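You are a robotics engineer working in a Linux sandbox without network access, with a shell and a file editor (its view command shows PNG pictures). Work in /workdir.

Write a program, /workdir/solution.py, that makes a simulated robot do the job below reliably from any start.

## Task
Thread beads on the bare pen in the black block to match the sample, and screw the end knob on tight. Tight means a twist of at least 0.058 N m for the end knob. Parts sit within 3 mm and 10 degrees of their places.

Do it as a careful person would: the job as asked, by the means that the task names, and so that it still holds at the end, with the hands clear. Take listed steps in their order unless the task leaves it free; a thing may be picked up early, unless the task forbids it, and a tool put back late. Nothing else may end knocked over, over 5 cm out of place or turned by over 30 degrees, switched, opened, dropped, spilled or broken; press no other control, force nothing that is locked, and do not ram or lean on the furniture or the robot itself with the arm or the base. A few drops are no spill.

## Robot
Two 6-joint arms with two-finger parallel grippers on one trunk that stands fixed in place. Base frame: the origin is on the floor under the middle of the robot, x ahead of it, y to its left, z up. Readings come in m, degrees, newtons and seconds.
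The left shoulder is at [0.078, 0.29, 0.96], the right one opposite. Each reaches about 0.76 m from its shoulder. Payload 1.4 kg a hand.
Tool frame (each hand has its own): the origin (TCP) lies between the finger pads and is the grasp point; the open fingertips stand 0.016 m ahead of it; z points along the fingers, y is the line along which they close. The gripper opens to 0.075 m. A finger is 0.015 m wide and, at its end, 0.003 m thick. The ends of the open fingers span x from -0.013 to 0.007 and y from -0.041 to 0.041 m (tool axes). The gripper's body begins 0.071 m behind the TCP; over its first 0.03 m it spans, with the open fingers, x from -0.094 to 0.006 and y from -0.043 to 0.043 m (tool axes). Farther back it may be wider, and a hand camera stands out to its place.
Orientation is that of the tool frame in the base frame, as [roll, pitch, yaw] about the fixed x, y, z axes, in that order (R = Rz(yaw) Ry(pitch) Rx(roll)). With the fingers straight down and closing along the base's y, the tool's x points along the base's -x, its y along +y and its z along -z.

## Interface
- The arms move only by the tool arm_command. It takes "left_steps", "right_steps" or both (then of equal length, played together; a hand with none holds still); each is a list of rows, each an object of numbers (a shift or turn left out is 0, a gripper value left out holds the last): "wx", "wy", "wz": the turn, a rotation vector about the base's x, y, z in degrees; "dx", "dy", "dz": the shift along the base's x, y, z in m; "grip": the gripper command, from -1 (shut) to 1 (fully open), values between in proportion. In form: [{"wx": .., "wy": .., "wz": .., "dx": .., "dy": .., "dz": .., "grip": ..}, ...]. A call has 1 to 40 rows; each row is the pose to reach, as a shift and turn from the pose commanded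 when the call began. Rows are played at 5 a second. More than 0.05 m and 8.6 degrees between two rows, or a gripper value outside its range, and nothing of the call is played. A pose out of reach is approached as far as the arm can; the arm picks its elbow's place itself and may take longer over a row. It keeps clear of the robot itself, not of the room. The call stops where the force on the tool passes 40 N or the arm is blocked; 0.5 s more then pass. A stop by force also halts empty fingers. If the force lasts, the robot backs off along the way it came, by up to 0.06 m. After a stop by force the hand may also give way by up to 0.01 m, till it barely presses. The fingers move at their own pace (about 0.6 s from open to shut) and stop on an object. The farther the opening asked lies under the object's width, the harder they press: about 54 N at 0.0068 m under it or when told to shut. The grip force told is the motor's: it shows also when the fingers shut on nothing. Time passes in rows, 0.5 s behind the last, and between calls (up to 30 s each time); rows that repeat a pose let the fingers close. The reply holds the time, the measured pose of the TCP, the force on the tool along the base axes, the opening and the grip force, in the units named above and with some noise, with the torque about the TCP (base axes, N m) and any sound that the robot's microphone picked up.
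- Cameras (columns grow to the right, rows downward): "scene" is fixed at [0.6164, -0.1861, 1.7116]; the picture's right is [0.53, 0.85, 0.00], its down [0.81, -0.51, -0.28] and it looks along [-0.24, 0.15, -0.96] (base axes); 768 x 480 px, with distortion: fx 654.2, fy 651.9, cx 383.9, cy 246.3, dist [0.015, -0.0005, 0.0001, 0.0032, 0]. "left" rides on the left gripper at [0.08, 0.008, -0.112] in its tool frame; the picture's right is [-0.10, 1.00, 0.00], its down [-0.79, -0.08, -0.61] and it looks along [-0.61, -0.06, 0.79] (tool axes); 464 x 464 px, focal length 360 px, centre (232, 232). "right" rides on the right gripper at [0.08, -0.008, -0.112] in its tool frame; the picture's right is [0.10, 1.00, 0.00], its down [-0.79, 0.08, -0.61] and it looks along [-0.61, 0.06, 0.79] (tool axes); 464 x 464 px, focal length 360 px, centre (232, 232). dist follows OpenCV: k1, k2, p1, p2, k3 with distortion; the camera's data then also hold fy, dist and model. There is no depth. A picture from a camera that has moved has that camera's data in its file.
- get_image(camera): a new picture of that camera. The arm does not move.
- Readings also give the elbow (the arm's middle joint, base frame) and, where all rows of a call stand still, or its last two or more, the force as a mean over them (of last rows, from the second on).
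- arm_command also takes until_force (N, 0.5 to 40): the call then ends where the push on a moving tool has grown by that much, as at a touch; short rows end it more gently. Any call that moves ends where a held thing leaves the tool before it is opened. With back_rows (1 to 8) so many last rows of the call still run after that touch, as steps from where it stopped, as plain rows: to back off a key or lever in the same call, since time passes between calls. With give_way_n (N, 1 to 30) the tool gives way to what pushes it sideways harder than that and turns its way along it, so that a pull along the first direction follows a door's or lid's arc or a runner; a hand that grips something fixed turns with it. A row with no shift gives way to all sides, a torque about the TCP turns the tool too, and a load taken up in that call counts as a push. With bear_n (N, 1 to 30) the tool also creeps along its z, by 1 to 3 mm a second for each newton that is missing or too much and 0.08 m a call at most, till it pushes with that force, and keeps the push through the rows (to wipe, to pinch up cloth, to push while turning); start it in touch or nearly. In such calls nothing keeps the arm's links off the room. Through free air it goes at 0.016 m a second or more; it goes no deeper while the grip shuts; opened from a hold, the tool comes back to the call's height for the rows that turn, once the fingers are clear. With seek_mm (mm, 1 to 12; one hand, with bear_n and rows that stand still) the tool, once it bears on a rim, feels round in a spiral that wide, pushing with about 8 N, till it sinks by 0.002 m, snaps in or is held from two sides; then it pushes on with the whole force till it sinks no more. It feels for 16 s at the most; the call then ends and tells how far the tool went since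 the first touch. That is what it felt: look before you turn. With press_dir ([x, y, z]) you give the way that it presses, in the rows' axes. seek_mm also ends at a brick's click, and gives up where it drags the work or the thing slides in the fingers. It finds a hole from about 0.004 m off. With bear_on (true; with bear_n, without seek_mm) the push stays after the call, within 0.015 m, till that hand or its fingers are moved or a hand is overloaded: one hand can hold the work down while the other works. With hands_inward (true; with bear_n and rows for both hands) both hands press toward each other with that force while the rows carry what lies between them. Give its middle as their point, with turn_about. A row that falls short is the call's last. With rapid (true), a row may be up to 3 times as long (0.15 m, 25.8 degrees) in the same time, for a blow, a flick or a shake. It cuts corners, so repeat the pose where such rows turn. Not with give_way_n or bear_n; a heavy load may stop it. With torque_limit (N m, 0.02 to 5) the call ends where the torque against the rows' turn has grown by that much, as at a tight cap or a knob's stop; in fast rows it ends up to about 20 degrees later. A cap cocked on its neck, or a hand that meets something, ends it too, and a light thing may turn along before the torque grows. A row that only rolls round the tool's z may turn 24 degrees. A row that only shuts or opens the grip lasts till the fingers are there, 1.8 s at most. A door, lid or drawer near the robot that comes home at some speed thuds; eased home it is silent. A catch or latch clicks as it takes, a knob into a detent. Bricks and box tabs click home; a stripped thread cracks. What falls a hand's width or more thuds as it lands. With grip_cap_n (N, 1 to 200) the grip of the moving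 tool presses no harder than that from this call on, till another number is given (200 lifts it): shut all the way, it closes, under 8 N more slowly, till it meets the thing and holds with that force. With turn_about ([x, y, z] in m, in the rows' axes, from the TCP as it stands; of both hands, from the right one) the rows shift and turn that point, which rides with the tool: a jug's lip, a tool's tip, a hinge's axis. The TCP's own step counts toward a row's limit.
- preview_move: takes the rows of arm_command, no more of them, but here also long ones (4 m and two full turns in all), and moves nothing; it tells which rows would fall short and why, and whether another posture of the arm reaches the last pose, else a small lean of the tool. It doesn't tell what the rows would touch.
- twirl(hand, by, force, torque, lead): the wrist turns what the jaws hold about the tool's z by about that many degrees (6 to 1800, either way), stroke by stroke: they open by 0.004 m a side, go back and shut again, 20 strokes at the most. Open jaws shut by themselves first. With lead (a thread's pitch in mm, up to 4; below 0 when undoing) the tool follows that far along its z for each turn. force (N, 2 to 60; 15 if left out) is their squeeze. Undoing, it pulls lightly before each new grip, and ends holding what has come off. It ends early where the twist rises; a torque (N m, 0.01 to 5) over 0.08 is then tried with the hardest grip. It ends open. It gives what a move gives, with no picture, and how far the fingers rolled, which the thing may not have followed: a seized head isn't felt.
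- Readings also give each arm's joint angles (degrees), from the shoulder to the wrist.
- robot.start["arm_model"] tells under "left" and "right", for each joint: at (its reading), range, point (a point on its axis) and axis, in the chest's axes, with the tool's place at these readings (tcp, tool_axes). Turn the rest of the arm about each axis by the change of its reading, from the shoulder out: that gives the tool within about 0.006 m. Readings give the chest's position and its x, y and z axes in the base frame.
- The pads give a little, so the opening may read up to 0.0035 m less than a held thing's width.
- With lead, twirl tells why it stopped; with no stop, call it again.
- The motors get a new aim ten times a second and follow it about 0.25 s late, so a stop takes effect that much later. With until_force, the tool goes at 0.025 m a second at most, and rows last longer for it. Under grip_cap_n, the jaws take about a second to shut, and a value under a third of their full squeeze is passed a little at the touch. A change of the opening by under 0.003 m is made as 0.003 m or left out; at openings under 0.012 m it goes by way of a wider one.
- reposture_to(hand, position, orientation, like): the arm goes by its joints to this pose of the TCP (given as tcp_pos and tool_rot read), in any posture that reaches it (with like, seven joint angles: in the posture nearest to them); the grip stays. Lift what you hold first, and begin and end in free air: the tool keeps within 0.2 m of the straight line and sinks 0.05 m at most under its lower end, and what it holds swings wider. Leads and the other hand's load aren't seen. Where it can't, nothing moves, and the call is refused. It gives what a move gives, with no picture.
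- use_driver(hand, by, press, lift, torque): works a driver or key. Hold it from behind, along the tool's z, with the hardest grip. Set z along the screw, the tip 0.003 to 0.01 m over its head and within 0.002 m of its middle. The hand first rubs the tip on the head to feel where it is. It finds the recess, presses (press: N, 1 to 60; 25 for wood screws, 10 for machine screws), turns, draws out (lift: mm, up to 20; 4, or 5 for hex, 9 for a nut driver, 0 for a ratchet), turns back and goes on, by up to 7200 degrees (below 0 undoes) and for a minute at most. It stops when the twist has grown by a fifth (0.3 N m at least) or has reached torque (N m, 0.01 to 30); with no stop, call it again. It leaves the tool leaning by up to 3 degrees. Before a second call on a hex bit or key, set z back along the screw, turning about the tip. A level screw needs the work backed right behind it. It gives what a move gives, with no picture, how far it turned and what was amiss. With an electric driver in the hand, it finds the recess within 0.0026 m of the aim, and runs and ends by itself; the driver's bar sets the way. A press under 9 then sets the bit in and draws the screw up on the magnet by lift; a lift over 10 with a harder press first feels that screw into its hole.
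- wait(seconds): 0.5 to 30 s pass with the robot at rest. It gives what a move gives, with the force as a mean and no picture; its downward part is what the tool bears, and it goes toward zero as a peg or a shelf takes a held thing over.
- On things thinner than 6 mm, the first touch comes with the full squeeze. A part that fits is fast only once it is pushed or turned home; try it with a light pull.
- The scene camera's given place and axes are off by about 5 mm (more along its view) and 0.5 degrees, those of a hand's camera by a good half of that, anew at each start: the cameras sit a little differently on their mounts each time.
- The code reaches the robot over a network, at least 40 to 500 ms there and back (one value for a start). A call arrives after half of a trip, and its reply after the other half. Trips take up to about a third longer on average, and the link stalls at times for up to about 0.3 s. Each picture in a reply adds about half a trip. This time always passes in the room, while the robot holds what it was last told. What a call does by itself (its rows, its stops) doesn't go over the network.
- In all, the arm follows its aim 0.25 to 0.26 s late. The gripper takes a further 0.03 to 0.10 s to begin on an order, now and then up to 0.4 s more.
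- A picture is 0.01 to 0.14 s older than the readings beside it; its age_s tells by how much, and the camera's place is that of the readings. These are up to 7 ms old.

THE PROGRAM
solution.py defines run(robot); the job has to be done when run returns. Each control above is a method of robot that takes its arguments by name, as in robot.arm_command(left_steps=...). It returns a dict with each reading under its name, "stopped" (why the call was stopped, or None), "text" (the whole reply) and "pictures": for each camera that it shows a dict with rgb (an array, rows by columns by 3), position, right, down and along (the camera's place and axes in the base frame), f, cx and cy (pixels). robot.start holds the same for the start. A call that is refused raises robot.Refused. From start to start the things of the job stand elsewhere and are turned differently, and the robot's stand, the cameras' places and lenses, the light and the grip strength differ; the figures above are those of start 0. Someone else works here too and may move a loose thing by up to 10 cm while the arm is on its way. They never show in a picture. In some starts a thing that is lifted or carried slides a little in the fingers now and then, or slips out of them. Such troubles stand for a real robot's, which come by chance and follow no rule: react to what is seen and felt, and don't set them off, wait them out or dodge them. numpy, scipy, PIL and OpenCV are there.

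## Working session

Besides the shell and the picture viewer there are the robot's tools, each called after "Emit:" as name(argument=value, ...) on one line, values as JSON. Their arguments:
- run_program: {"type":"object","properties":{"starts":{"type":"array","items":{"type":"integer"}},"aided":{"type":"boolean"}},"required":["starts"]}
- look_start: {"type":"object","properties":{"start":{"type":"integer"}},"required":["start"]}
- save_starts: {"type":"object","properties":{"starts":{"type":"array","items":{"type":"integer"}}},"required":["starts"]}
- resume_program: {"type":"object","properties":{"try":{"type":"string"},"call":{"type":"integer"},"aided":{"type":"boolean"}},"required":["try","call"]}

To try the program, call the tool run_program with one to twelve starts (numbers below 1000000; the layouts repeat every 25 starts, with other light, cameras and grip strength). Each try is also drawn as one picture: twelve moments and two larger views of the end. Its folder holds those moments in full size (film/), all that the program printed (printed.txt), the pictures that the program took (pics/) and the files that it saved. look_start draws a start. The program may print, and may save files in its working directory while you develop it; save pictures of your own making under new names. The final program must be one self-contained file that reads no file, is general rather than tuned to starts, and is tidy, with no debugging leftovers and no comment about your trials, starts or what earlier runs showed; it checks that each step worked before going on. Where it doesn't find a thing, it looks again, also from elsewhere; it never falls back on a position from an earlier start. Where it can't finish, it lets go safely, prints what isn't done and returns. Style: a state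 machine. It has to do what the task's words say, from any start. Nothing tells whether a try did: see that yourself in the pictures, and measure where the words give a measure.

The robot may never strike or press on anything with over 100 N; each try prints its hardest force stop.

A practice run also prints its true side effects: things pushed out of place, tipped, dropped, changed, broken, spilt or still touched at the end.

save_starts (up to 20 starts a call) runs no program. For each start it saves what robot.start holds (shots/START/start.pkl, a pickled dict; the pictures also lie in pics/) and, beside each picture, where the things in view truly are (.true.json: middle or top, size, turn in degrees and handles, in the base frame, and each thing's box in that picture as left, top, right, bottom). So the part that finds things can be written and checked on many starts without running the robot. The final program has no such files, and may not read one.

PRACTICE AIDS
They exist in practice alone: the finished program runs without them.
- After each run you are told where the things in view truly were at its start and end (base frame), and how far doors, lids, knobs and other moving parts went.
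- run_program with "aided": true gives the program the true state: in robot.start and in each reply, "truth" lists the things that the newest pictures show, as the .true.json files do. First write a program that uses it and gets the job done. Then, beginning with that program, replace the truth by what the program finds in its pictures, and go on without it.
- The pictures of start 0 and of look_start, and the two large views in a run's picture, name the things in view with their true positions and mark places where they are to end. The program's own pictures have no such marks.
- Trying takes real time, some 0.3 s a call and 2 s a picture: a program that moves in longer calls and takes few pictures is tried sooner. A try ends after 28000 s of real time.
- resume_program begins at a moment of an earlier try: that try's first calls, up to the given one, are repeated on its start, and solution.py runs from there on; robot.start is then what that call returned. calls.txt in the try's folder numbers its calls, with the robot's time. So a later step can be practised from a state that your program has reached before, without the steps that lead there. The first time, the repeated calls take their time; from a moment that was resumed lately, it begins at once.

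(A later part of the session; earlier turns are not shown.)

```bash
cd /workdir; ls; ls src dev runs shots; cat src/a_head.py; cat src/b_arm.py
```

```text
dev
pics
runs
shots
solution.py
src
start0
dev:
__pycache__
a.png
an1.npy
an1.py
an10.py
an11.py
an2.py
an3.py
an4.py
an5.py
an6.py
an7.py
an8.py
an9.py
b.png
cal.pkl
calx.pkl
common.py
kin.py
lay.py
lib.py
mod.py
sc0.png
sc1.png
sc2.png
sc3.png
t.py

runs:
003_start0
004_start0
006_start0
007_start10
007_start13
007_start6
008_start13
009_start13
010_start13
011_start13
012_start13
013_start13
014_start13
015_start13
016_start13
017_start13
018_start13
019_start13

shots:
0
1
10
1012
1017
1020
11
12
13
14
15
16
17
18
19
2
20
21
22
23
24
25
26
27
28
3
33
35
36
37
4
42
45
48
5
6
62
67
7
70
8
9

src:
a_head.py
b_arm.py
"""Thread beads on the bare pen to match the sample, and screw the end knob on tight.

Both hand cameras first survey the table, which also calibrates the arms. Each part is then
picked under its hand's camera and lined up over the rod while the other hand watches from the
side. The knob is screwed on by swinging the hand about the rod until the block turns along.

Lengths are in metres and angles in radians. A "read" pose is what the motors report; every
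other pose is a true one, in a frame whose table top lies at TABLE.
"""
from collections import Counter, namedtuple
from itertools import product

import cv2
import numpy as np
from scipy.spatial.transform import Rotation

MM, DEG = 1e-3, np.pi / 180
UP = np.array([0.0, 0.0, 1.0])
TABLE = 0.74
CRUISE = TABLE + 0.21                      # fingertip height that clears the pen and the sample
CORNER = np.array([5, 0, 16]) * MM         # between the fingertips' lowest corners, tool frame


class Trouble(Exception):
    """A step did not work out."""


# ---------------------------------------------------------------- geometry

class Pose(namedtuple("Pose", "p R")):
    """A position and its axes (columns)."""

    def at(self, local):
        return self.p + np.asarray(local) @ self.R.T

    def local(self, point):
        return (np.asarray(point) - self.p) @ self.R

    def moved(self, shift):
        return Pose(self.p + shift, self.R)

    def times(self, other):
        return Pose(self.at(other.p), self.R @ other.R)

    def inverse(self):
        return Pose(-self.p @ self.R, self.R.T)


def norm(v):
    return np.linalg.norm(v, axis=-1)


def unit(v):
    return v / np.linalg.norm(v, axis=-1, keepdims=True)


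def flat(v):
    return v * np.array([1.0, 1.0, 0.0])


def wrap(angle, period=2 * np.pi):
    return (angle + period / 2) % period - period / 2


def skew(v):
    return np.array([[0, -v[2], v[1]], [v[2], 0, -v[0]], [-v[1], v[0], 0]])


def turn(vector):
    return cv2.Rodrigues(np.asarray(vector, float))[0]


def turn_between(start, end):
    return Rotation.from_matrix(end @ start.T).as_rotvec()


def heading(azimuth):
    return np.array([np.cos(azimuth), np.sin(azimuth), 0.0])


def azimuth_of(v):
    return np.arctan2(v[1], v[0])


def hand_pose(point, azimuth, tilt, roll=0.0, offset=CORNER):
    """The pose that puts `offset` (tool frame) at `point`, fingers leaning toward `azimuth`."""
    axes = turn(UP * azimuth) @ turn([0, np.pi - tilt, 0]) @ turn(UP * roll)
    return Pose(point - axes @ offset, axes)


# ---------------------------------------------------------------- arms

# Balls (x, y, z, radius in the tool frame) that cover the hand; a finger's y counts from its pad.
FINGER_BALLS = np.array([[3, 1.5, 14, 2], [-5, 1.5, 14, 2], [1, 3, 4, 3.5], [-9, 3, 4, 3.5],
                         [0, 5, -8, 5], [-15, 5, -8, 5], [-2, 8, -24, 8], [-23, 8, -24, 8],
                         [-7, 14, -50, 14], [-38, 14, -50, 14]]) * MM
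BODY_BALLS = np.array([[-18, 28, -85, 28], [-18, -28, -85, 28], [-72, 28, -85, 28],
                       [-72, -28, -85, 28], [-44, 0, -130, 35], [-44, 0, -175, 35],
                       [20, 0, -135, 10], [50, 0, -127, 10], [84, 0, -117, 17]]) * MM
FINGERS = 2 * len(FINGER_BALLS)


class Arm:
    """One arm: its kinematics, its calibration and its latest readings."""

    JOINTS = [0, 1, 3, 4, 5, 6]
    SQUARE = np.array([0, 0, 90, 90, 90, 0]) * DEG       # upper arm up, forearm level, hand down
    PLAY = -np.array([0.17, 0.03, 0.01, 0.02, 0.07, 0.04]) * DEG
    # Calibration: joint offsets, sag per N m, base shift, base tilt, camera turn.
    EXPECTED = np.r_[np.zeros(6), np.array([0, 0.06, 0, 0.4, 1, 1]) * DEG, np.zeros(8)]
    SPREAD = np.r_[np.array([1, 1, 1, 3, 3, 3, 0.001, 0.06, 0.04, 0.15, 0.4, 0.5]) * DEG,
                   np.array([15, 8, 8]) * MM, np.array([0.5, 1, 0.3, 0.3, 0.3]) * DEG]

    def __init__(self, name, start):
        model, chest = start["arm_model"][name], np.array(start["chest position"])
        self.name = name
        self.inward = -1 if name == "left" else 1
        self.rest = np.radians(model["at"])[self.JOINTS]
        self.limits = np.radians(model["range"])[self.JOINTS]
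        self.pivots = np.array(model["point"])[self.JOINTS] + chest
        self.axes = unit(np.array(model["axis"])[self.JOINTS])
        self.tool = Pose(model["tcp"] + chest, turn(turn_between(np.eye(3), np.transpose(model["tool_axes"]))))
        pivots, _, tool = self.chain(self.SQUARE)
        wrist = np.r_[pivots[5, :2], pivots[4, 2]]
        self.base = pivots[0]
        self.links = np.diff(np.vstack([pivots[:4], wrist])[:, [2, 0]], axis=0) @ [1, 1j]
        self.wrist = tool.local(wrist)
        self.errors = self.EXPECTED.copy()
        self.q, self.sense = self.rest, np.zeros(6)
        self.update(start)
        self.command = self.read
        picture = start["pictures"][name]
        self.mount = self.read.inverse().times(given_camera(picture))
        self.table_colour = None
        self.carries = None

    def update(self, reply):
        q = np.radians(reply[self.name + "_joint angles"])[self.JOINTS]
        self.sense = np.clip(self.sense + (q - self.q) / (0.3 * DEG), -1, 1)
        self.q = q
        axes = Rotation.from_euler("xyz", reply[self.name + "_tool_rot"], degrees=True).as_matrix()
        self.read = Pose(np.array(reply[self.name + "_tcp_pos"]), axes)
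        self.width = reply[self.name + "_gripper_width"]

    def chain(self, q):
        """The joints' pivots and axes and the tool's pose at joint angles q."""
        frame, pivots, axes = Pose(np.zeros(3), np.eye(3)), [], []
        for pivot, axis, angle in zip(self.pivots, self.axes, q - self.rest):
            pivots.append(frame.at(pivot))
            axes.append(frame.R @ axis)
            step = turn(axis * angle)
            frame = frame.times(Pose(pivot - step @ pivot, step))
        return np.array(pivots), np.array(axes), frame.times(self.tool)

    def joints(self, pose):
        """The joint angles of a read pose, or None if the arm cannot stretch to it."""
        wrist = pose.at(self.wrist) - self.base
        yaw = azimuth_of(wrist)
        axes = turn(-UP * yaw) @ pose.R * [-1, 1, -1]
        pitch, swing, roll = Rotation.from_matrix(axes).as_euler("YXZ")
        shoulder, upper, fore, drop = self.links        # in the arm's plane: up + i * outward
        reach = wrist[2] + 1j * norm(wrist[:2]) - shoulder - drop * np.exp(1j * pitch)
        bend = (abs(reach) ** 2 - abs(upper) ** 2 - abs(fore) ** 2) / (2 * abs(upper) * abs(fore))
        if abs(bend) > 1:
            return None
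        elbow = np.arccos(bend) - np.angle(fore / upper)
        lift = np.angle(reach / (upper + fore * np.exp(1j * elbow)))
        return self.SQUARE + [yaw, lift, elbow, pitch - lift - elbow, -swing, -roll]

    def gravity(self, q):
        """The weight's torque on each joint."""
        pivots, axes, tool = self.chain(q)
        centres = np.array([(pivots[1] + pivots[2]) / 2, (pivots[2] + pivots[3]) / 2,
                            pivots[4], pivots[5], tool.at([-0.04, 0, -0.1])])
        weights = np.triu(np.tile([13.7, 9.8, 4.4, 3.9, 6.9], (6, 1)), -1)
        return np.einsum("jk,jki,ji->j", weights, np.cross(UP, centres - pivots[:, None]), axes)

    def deflection(self, load):
        return self.errors[:6] + self.errors[6:12] * load

    def footing(self):
        tilt = turn(np.r_[self.errors[15:17], 0])
        return Pose(self.base - tilt @ self.base + self.errors[12:15], tilt)

    def true_pose(self, read, sense=0):
        q = self.joints(read)
        if q is None:
            q = self.q
        bent = self.chain(q + self.deflection(self.gravity(q)) + self.PLAY * sense)[2]
        return self.footing().times(bent).times(self.chain(q)[2].inverse().times(read))

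    @property
    def pose(self):
        return self.true_pose(self.read, self.sense)

    def solve(self, pose, spare=4 * DEG):
        """The joint readings that give a true pose, or None if it is not well within reach."""
        q = self.joints(self.footing().inverse().times(pose))
        if q is None:
            return None
        q = q - self.deflection(self.gravity(q))
        inside = np.all((q > self.limits[:, 0] + spare) & (q < self.limits[:, 1] - spare))
        return q if inside and q[2] > 20 * DEG + spare else None

    def balls(self, q, width):
        """Balls (x, y, z, radius) that cover the arm, the fingers first."""
        pivots, axes, tool = self.chain(q + self.deflection(self.gravity(q)))
        finger = FINGER_BALLS + [0, width / 2, 0, 0]
        hand = np.vstack([finger, finger * [1, -1, 1, 1], BODY_BALLS])
        centres = np.vstack([tool.at(hand[:, :3]), tool.at(self.wrist) - 0.07 * axes[4],
                             np.linspace(pivots[3], pivots[1] + [0, 0, 0], 1),
                             np.linspace(pivots[3], pivots[2], 7)[1:], np.linspace(pivots[2], pivots[1], 6)[1:]])
        return np.c_[self.footing().at(centres), np.r_[hand[:, 3], np.full(len(centres) - len(hand), 0.04)]]

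    def bearing(self, point):
        return azimuth_of(point - self.base)

    def distance(self, point):
        return norm(flat(point - self.base))

    def home(self):
        azimuth = 15 * DEG * self.inward
        return hand_pose(flat(self.base) + 0.22 * heading(azimuth) + (CRUISE + 0.06) * UP, azimuth, 5 * DEG)


def given_camera(picture):
    return Pose(np.array(picture["position"]), np.c_[picture["right"], picture["down"], picture["along"]])
```

```bash
cd /workdir; cat dev/common.py; cat dev/t.py; cat dev/lib.py; cat dev/mod.py
```

```text
import json,pickle,numpy as np,cv2
from PIL import Image
def load(s): return pickle.load(open(f'/workdir/shots/{s}/start.pkl','rb'))
def truth(s,c): return json.load(open(f'/workdir/shots/{s}/pics/000_{c}.true.json'))['things']
def alltruth(s):
    t={}
    for c in ['scene','left','right']:
        for th in truth(s,c): t[(th['name'],tuple(th['centre']))]=th
    return list(t.values())
def proj(p,X):
    X=np.atleast_2d(X)-p['position']
    x=X@p['right']/(X@p['along']); y=X@p['down']/(X@p['along'])
    if 'dist' in p:
        k1,k2,p1,p2,k3=p['dist']; r2=x*x+y*y; g=1+k1*r2+k2*r2**2+k3*r2**3
        x,y=x*g+2*p1*x*y+p2*(r2+2*x*x), y*g+p1*(r2+2*y*y)+2*p2*x*y
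    return np.c_[p['f']*x+p['cx'],p.get('fy',p['f'])*y+p['cy']]
def sheet(ims,cols,fn):
    h=max(i.shape[0] for i in ims); w=max(i.shape[1] for i in ims)
    rows=(len(ims)+cols-1)//cols
    S=np.zeros((rows*h,cols*w,3),np.uint8)
    for k,i in enumerate(ims): S[k//cols*h:k//cols*h+i.shape[0],k%cols*w:k%cols*w+i.shape[1]]=i
    Image.fromarray(S).save(fn)
def crop(im,u,v,r,z):
    M=np.array([[z,0,z*(r-u)],[0,z,z*(r-v)]],float)
    return cv2.warpAffine(im,M,(int(2*r*z),int(2*r*z)),flags=cv2.INTER_CUBIC)
def log(run):
    import glob
    return pickle.load(open(glob.glob(f'/workdir/runs/{run}*/log.pkl')[0],'rb'))
def pics(L,cam=None):
    return [(i,c,p) for i,e in enumerate(L) if i>0 for c,p in e[3].get('pictures',{}).items() if cam is None or c in cam]
def lab(im,t):
    im=im.copy(); cv2.putText(im,str(t),(2,14),0,.5,(255,255,0)); return im
"""Thread beads on the bare pen to match the sample, and screw the end knob on tight.

Both hand cameras first survey the table, which also calibrates the arms. Each part is then
picked under its hand's camera and lined up over the rod while the other hand watches from the
side. The knob is screwed on by swinging the hand about the rod until the block turns along.

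Lengths are in metres and angles in radians. A "read" pose is what the motors report; every
other pose is a true one, in a frame whose table top lies at TABLE.
"""
from collections import Counter, namedtuple
from itertools import product

import cv2
import numpy as np
from scipy.spatial.transform import Rotation

MM, DEG = 1e-3, np.pi / 180
UP = np.array([0.0, 0.0, 1.0])
TABLE = 0.74
CRUISE = TABLE + 0.21                      # fingertip height that clears the pen and the sample
CORNER = np.array([5, 0, 16]) * MM         # between the fingertips' lowest corners, tool frame


class Trouble(Exception):
    """A step did not work out."""


# ---------------------------------------------------------------- geometry

class Pose(namedtuple("Pose", "p R")):
    """A position and its axes (columns)."""

    def at(self, local):
        return self.p + np.asarray(local) @ self.R.T

    def local(self, point):
        return (np.asarray(point) - self.p) @ self.R

    def moved(self, shift):
        return Pose(self.p + shift, self.R)

    def times(self, other):
        return Pose(self.at(other.p), self.R @ other.R)

    def inverse(self):
        return Pose(-self.p @ self.R, self.R.T)


def norm(v):
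    return np.linalg.norm(v, axis=-1)


def unit(v):
    return v / np.linalg.norm(v, axis=-1, keepdims=True)


def flat(v):
    return v * np.array([1.0, 1.0, 0.0])


def wrap(angle, period=2 * np.pi):
    return (angle + period / 2) % period - period / 2


def skew(v):
    return np.array([[0, -v[2], v[1]], [v[2], 0, -v[0]], [-v[1], v[0], 0]])


def turn(vector):
    return cv2.Rodrigues(np.asarray(vector, float))[0]


def turn_between(start, end):
    return Rotation.from_matrix(end @ start.T).as_rotvec()


def heading(azimuth):
    return np.array([np.cos(azimuth), np.sin(azimuth), 0.0])


def azimuth_of(v):
    return np.arctan2(v[1], v[0])


def hand_pose(point, azimuth, tilt, roll=0.0, offset=CORNER):
    """The pose that puts `offset` (tool frame) at `point`, fingers leaning toward `azimuth`."""
    axes = turn(UP * azimuth) @ turn([0, np.pi - tilt, 0]) @ turn(UP * roll)
    return Pose(point - axes @ offset, axes)


# ---------------------------------------------------------------- arms

# Balls (x, y, z, radius in the tool frame) that cover the hand; a finger's y counts from its pad.
FINGER_BALLS = np.array([[3, 1.5, 14, 2], [-5, 1.5, 14, 2], [1, 3, 4, 3.5], [-9, 3, 4, 3.5],
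                         [0, 5, -8, 5], [-15, 5, -8, 5], [-2, 8, -24, 8], [-23, 8, -24, 8],
                         [-7, 14, -50, 14], [-38, 14, -50, 14]]) * MM
BODY_BALLS = np.array([[-18, 28, -85, 28], [-18, -28, -85, 28], [-72, 28, -85, 28],
                       [-72, -28, -85, 28], [-44, 0, -130, 35], [-44, 0, -175, 35],
                       [20, 0, -135, 10], [50, 0, -127, 10], [84, 0, -117, 17]]) * MM
FINGERS = 2 * len(FINGER_BALLS)


class Arm:
    """One arm: its kinematics, its calibration and its latest readings."""

    JOINTS = [0, 1, 3, 4, 5, 6]
    SQUARE = np.array([0, 0, 90, 90, 90, 0]) * DEG       # upper arm up, forearm level, hand down
    PLAY = -np.array([0.17, 0.03, 0.01, 0.02, 0.07, 0.04]) * DEG
    # Calibration: joint offsets, sag per N m, base shift, base tilt, camera turn.
    EXPECTED = np.r_[np.zeros(6), np.array([0, 0.06, 0, 0.4, 1, 1]) * DEG, np.zeros(8)]
    SPREAD = np.r_[np.array([1, 1, 1, 3, 3, 3, 0.001, 0.06, 0.04, 0.15, 0.4, 0.5]) * DEG,
                   np.array([15, 8, 8]) * MM, np.array([0.5, 1, 0.3, 0.3, 0.3]) * DEG]

    def __init__(self, name, start):
        model, chest = start["arm_model"][name], np.array(start["chest position"])
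        self.name = name
        self.inward = -1 if name == "left" else 1
        self.rest = np.radians(model["at"])[self.JOINTS]
        self.limits = np.radians(model["range"])[self.JOINTS]
        self.pivots = np.array(model["point"])[self.JOINTS] + chest
        self.axes = unit(np.array(model["axis"])[self.JOINTS])
        self.tool = Pose(model["tcp"] + chest, turn(turn_between(np.eye(3), np.transpose(model["tool_axes"]))))
        pivots, _, tool = self.chain(self.SQUARE)
        wrist = np.r_[pivots[5, :2], pivots[4, 2]]
        self.base = pivots[0]
        self.links = np.diff(np.vstack([pivots[:4], wrist])[:, [2, 0]], axis=0) @ [1, 1j]
        self.wrist = tool.local(wrist)
        self.errors = self.EXPECTED.copy()
        self.q, self.sense = self.rest, np.zeros(6)
        self.update(start)
        self.command = self.read
        picture = start["pictures"][name]
        self.mount = self.read.inverse().times(given_camera(picture))
        self.table_colour = None
        self.carries = None

    def update(self, reply):
        q = np.radians(reply[self.name + "_joint angles"])[self.JOINTS]
        self.sense = np.clip(self.sense + (q - self.q) / (0.3 * DEG), -1, 1)
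        self.q = q
        axes = Rotation.from_euler("xyz", reply[self.name + "_tool_rot"], degrees=True).as_matrix()
        self.read = Pose(np.array(reply[self.name + "_tcp_pos"]), axes)
        self.width = reply[self.name + "_gripper_width"]

    def chain(self, q):
        """The joints' pivots and axes and the tool's pose at joint angles q."""
        frame, pivots, axes = Pose(np.zeros(3), np.eye(3)), [], []
        for pivot, axis, angle in zip(self.pivots, self.axes, q - self.rest):
            pivots.append(frame.at(pivot))
            axes.append(frame.R @ axis)
            step = turn(axis * angle)
            frame = frame.times(Pose(pivot - step @ pivot, step))
        return np.array(pivots), np.array(axes), frame.times(self.tool)

    def joints(self, pose):
        """The joint angles of a read pose, or None if the arm cannot stretch to it."""
        wrist = pose.at(self.wrist) - self.base
        yaw = azimuth_of(wrist)
        axes = turn(-UP * yaw) @ pose.R * [-1, 1, -1]
        pitch, swing, roll = Rotation.from_matrix(axes).as_euler("YXZ")
        shoulder, upper, fore, drop = self.links        # in the arm's plane: up + i * outward
        reach = wrist[2] + 1j * norm(wrist[:2]) - shoulder - drop * np.exp(1j * pitch)
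        bend = (abs(reach) ** 2 - abs(upper) ** 2 - abs(fore) ** 2) / (2 * abs(upper) * abs(fore))
        if abs(bend) > 1:
            return None
        elbow = np.arccos(bend) - np.angle(fore / upper)
        lift = np.angle(reach / (upper + fore * np.exp(1j * elbow)))
        return self.SQUARE + [yaw, lift, elbow, pitch - lift - elbow, -swing, -roll]

    def gravity(self, q):
        """The weight's torque on each joint."""
        pivots, axes, tool = self.chain(q)
        centres = np.array([(pivots[1] + pivots[2]) / 2, (pivots[2] + pivots[3]) / 2,
                            pivots[4], pivots[5], tool.at([-0.04, 0, -0.1])])
        weights = np.triu(np.tile([13.7, 9.8, 4.4, 3.9, 6.9], (6, 1)), -1)
        return np.einsum("jk,jki,ji->j", weights, np.cross(UP, centres - pivots[:, None]), axes)

    def deflection(self, load):
        return self.errors[:6] + self.errors[6:12] * load

    def footing(self):
        tilt = turn(np.r_[self.errors[15:17], 0])
        return Pose(self.base - tilt @ self.base + self.errors[12:15], tilt)

    def true_pose(self, read, sense=0):
        q = self.joints(read)
        if q is None:
            q = self.q
        bent = self.chain(q + self.deflection(self.gravity(q)) + self.PLAY * sense)[2]
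        return self.footing().times(bent).times(self.chain(q)[2].inverse().times(read))

    @property
    def pose(self):
        return self.true_pose(self.read, self.sense)

    def solve(self, pose, spare=4 * DEG):
        """The joint readings that give a true pose, or None if it is not well within reach."""
        q = self.joints(self.footing().inverse().times(pose))
        if q is None:
            return None
        q = q - self.deflection(self.gravity(q))
        inside = np.all((q > self.limits[:, 0] + spare) & (q < self.limits[:, 1] - spare))
        return q if inside and q[2] > 20 * DEG + spare else None

    def balls(self, q, width):
        """Balls (x, y, z, radius) that cover the arm, the fingers first."""
        pivots, axes, tool = self.chain(q + self.deflection(self.gravity(q)))
        finger = FINGER_BALLS + [0, width / 2, 0, 0]
        hand = np.vstack([finger, finger * [1, -1, 1, 1], BODY_BALLS])
        centres = np.vstack([tool.at(hand[:, :3]), tool.at(self.wrist) - 0.07 * axes[4],
                             np.linspace(pivots[3], pivots[1] + [0, 0, 0], 1),
                             np.linspace(pivots[3], pivots[2], 7)[1:], np.linspace(pivots[2], pivots[1], 6)[1:]])
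        return np.c_[self.footing().at(centres), np.r_[hand[:, 3], np.full(len(centres) - len(hand), 0.04)]]

    def bearing(self, point):
        return azimuth_of(point - self.base)

    def distance(self, point):
        return norm(flat(point - self.base))

    def home(self):
        azimuth = 15 * DEG * self.inward
        return hand_pose(flat(self.base) + 0.22 * heading(azimuth) + (CRUISE + 0.06) * UP, azimuth, 5 * DEG)


def given_camera(picture):
    return Pose(np.array(picture["position"]), np.c_[picture["right"], picture["down"], picture["along"]])


import sys,time; sys.path.insert(0,'dev')
from common import load
np.set_printoptions(precision=4,suppress=True)
for s in (0,13,8):
  for h in('left','right'):
    A=Arm(h,load(s)); print(A.links,A.wrist,np.degrees(A.joints(A.read)-A.q))
rng=np.random.default_rng(0); E=[]
for i in range(200):
    q=np.radians(rng.uniform([-60,-20,25,-60,30,-100],[60,80,150,80,150,100])); P=A.chain(q)[2]; qq=A.joints(P); E.append(np.degrees(np.abs(qq-q)).max() if qq is not None else 99)
print(np.sort(E)[[100,180,190,199]])
P=hand_pose(np.array([.5,0,.9]),.5,.6); A.errors+=A.SPREAD*rng.normal(size=20)
t=time.time(); q=A.solve(P); b=A.balls(q,0.02); print(time.time()-t, A.true_pose(A.chain(q)[2]).p-P.p,A.gravity(q))
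import numpy as np, pickle, time
from scipy.spatial.transform import Rotation as Ro
from kin import *
IDX=[0,1,3,4,5,6]
def rot(r): return Ro.from_euler('xyz',r,degrees=True).as_matrix()
def rv(R): return Ro.from_matrix(R).as_rotvec()
def ex(v): return Ro.from_rotvec(v).as_matrix()
class Rig:
    def __init__(s,robot,model=None):
        s.r=robot; s.LOG=[]; S=robot.start; s.last=S
        model=model or S['arm_model']
        s.K={h:Kin(model[h]) for h in('left','right')}
        s.cmd={h:(np.array(S[h+'_tcp_pos']),rot(S[h+'_tool_rot'])) for h in s.K}
        s.LOG.append(('start','start',{},S,dict(s.cmd)))
        s.T={}
        s.tr(S)
    def tr(s,r):
        s.truth=r.get('truth',[])
        for t in s.truth: s.T[t['name']]=np.array(t['centre'])
    def call(s,tag,fn,**k):
        r=getattr(s.r,fn)(**k)
        if 'left_tcp_pos' in r: s.last=r
        s.tr(r)
        s.LOG.append((tag,fn,k,r,dict(s.cmd)))
        ex_=[l for l in r['text'].split('\n') if not l.startswith(('left_','right_','chest','clock','taken','head pan','left joints allow','right joints allow'))]
        if ex_ or r.get('stopped'): print('   !!',len(s.LOG)-1,tag,r.get('stopped'),ex_)
        return r
    def pose(s,h): return np.array(s.last[h+'_tcp_pos']),rot(s.last[h+'_tool_rot'])
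    def q(s,h): return np.radians(np.array(s.last[h+'_joint angles'])[IDX])
    def az(s,h,p): return np.degrees(np.arctan2(p[1]-(0.3 if h=='left' else -0.3),p[0]-0.06))
    def play(s,h,poses,tag='',grip=None,quiet=False,**k):
        for i in range(0,len(poses),40):
            p0,R0=s.cmd[h]; rows=[]
            for p,R in poses[i:i+40]:
                d=p-p0; w=np.degrees(rv(R@R0.T))
                row=dict(dx=d[0],dy=d[1],dz=d[2],wx=w[0],wy=w[1],wz=w[2])
                if grip is not None: row['grip']=grip
                rows.append({a:float(b) for a,b in row.items()})
            s.cmd[h]=poses[i:i+40][-1]
            r=s.call(tag,'arm_command',**{h+'_steps':rows},**k)
            if r['stopped']: s.cmd[h]=s.pose(h); break
        if not quiet: s.show(h,tag)
        return r
    def show(s,h,tag=''):
        r=s.last; p,R=s.pose(h)
        print('%3d %-8s %s t=%.1f p=%s e=%s er=%s F=%s T=%s w=%.4f g=%.1f'%(len(s.LOG)-1,tag,h[0],r['clock'],np.round(p*1e3,1),np.round((p-s.cmd[h][0])*1e3,1),np.round(np.degrees(rv(R@s.cmd[h][1].T)),1),r[h+'_contact_force'],r[h+'_ft_torque'],r[h+'_gripper_width'],r[h+'_grasp_force']))
    def line(s,h,p,R=None,tag='',v=0.025,w=6,hold=0,**k):
        p0,R0=s.cmd[h]; R=R0 if R is None else R; p=np.array(p,float)
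        a=rv(R@R0.T); n=int(max(1,np.ceil(np.linalg.norm(p-p0)/v),np.ceil(np.degrees(np.linalg.norm(a))/w)))
        return s.play(h,[(p0+(p-p0)*i/n,ex(a*i/n)@R0) for i in range(1,n+1)]+[(p,R)]*hold,tag,**k)
    def rel(s,h,d,tag='',**k): return s.line(h,s.cmd[h][0]+np.array(d),None,tag,**k)
    def joint(s,h,p,R,tag='',**k):
        K=s.K[h]; q0,_=K.ik(*s.cmd[h],s.q(h)); q1,e=K.ik(np.array(p,float),R,q0,200)
        if e>1e-3: print('IK FAIL',tag,e)
        n=1
        while True:
            P=[K.fk(q0+(q1-q0)*i/n) for i in range(n+1)]
            if all(np.linalg.norm(a[0]-b[0])<0.03 and np.linalg.norm(rv(a[1]@b[1].T))<np.radians(6) for a,b in zip(P,P[1:])): break
            n+=1
        return s.play(h,P[1:],tag,**k)
    def img(s,c,tag=''):
        r=s.call(tag,'get_image',camera=c); s.LOG[-1]=s.LOG[-1]+(s.last,); return r['pictures'][c]
    def save(s): pickle.dump(s.LOG,open('log.pkl','wb'))
from lib import *
class Model:
    def __init__(s,K,x): s.K=K; s.x=x
    def true(s,q):
        K=s.K; x=s.x; P0,R0,J=K.fk(q,True); ax=J[3:].T
        pts=[];R=np.eye(3);t=np.zeros(3)
        for i in range(6):
            pts.append(R@K.p[i]+t); Ri=ex(K.a[i]*(q[i]-K.q0[i])); t=R@(K.p[i]-Ri@K.p[i])+t; R=R@Ri
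        ms=[(1,(pts[1]+pts[2])/2,1.4),(2,(pts[2]+pts[3])/2,1.0),(3,pts[4],0.45),(4,pts[5],0.4),(5,P0+R0@[-0.04,0,-0.1],0.7)]
        g=np.array([sum(np.cross(c-pts[i],[0,0,-9.8*mm])@ax[i] for j,c,mm in ms if j>=i) for i in range(6)])
        mo=sum(np.cross(cc-K.p[0],[0,0,-9.8*mm]) for j,cc,mm in ms)
        P,R=K.fk(q+np.radians(x[:6]+x[12:18]*g))
        Bm=ex(np.radians(x[21:24])+mo*np.pi/180*x[30])
        return K.p[0]+Bm@(P-K.p[0])+x[18:21]*1e-3, Bm@R
    def read(s,P,R,q):
        p,r=np.array(P,float),R.copy()
        for _ in range(4):
            q,e=s.K.ik(p,r,q,100); a,b=s.true(q); p=p+P-a; r=R@b.T@r
        return p,r
Z=np.array([0,0,1.])
def uv(az): 
    u=np.array([np.cos(np.radians(az)),np.sin(np.radians(az)),0]); return u,np.cross(Z,u)
def tr(G,*names):
    print('      ',[(t['name'][:6],t['centre'],t['yaw'],t['tilt']) for t in G.truth if t['name'].startswith(names)])
class Ex:
    def __init__(s,G,h,start=13):
        X=pickle.load(open('/workdir/dev/calx.pkl','rb')); s.G=G; s.h=h; s.M=Model(G.K[h],X[start,h]); s.K=G.K[h]; s.off=np.zeros(3)
    def true(s): return s.M.true(s.G.q(s.h))
    def pt(s):
        P,R=s.true(); return P+R@s.off
    def to(s,P,R,tag,j=False,**k):
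        G=s.G; p,r=s.M.read(P-R@s.off,R,G.q(s.h)); return (G.joint if j else G.line)(s.h,p,r,tag,**k)
    def pick(s,b,tilt,az=None,zc=0.742,ahead=0.0015):
        G=s.G; h=s.h; az=G.az(h,b) if az is None else az; R=tool(az,tilt); u,v=uv(az)
        s.off=np.array([0.005,0,0.016]); P=b-ahead*u; P[2]=zc
        s.to(P+0.06*Z,R,'above',j=True,grip=0.0,quiet=True); s.to(P+0.015*Z,R,'near',quiet=True)
        for k in range(6):
            e=P-s.pt()
            if np.linalg.norm(e)<0.0012: break
            G.rel(h,e*0.8,'fix',v=0.005,quiet=True)
        print('   pick err',(s.pt()-P)*1e3); G.img(h)
        G.rel(h,[0,0,0],'shut',grip=-1,hold=4); G.img(h)
        P,R=s.true(); s.off=R.T@(b-P); s.off[1]=0; print('   off',s.off*1e3)
        G.rel(h,[0,0,0.19],'lift',quiet=True); G.img(h)
    def slope(s):
        q=s.G.q(s.h).copy(); a=s.pt(); q[1]+=0.01; P,R=s.M.true(q); d=P+R@s.off-a; return d/-d[2]
    def land(s,T,gap=0.007,tol=0.0006):
        G=s.G; h=s.h; u,v=uv(G.az(h,T)); d=0.02*Z+0.01*v; p,R=G.cmd[h]; p=p+T+gap*Z-s.pt()
        for k in range(8):
            G.play(h,[(p+d*1.3,R)]*2+[(p+d*(1-k/4),R) for k in range(5)],quiet=True); b=s.pt(); hit=b+s.slope()*(b[2]-T[2]); e=T-hit
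            print('      land',e*1e3,(b[2]-T[2])*1e3)
            if np.linalg.norm(e[:2])<tol and abs(b[2]-T[2]-gap)<0.004: break
            p=p+e*0.9+Z*(T[2]+gap-b[2])*0.7
    def arc(s,deg,n=4,tag='arc',**k):
        G=s.G; h=s.h; q=G.q(h); P,R=G.pose(h); P0,R0=s.K.fk(q); rows=[]
        for i in range(n+1):
            a,b=s.K.fk(q+np.radians([0,deg*i/n,0,0,0,0])); rows.append((P+a-P0,b@R0.T@R))
        r=G.play(h,rows,tag,**k); print('      dq',np.round(np.degrees(G.q(h)-q),2).tolist()); return r
```

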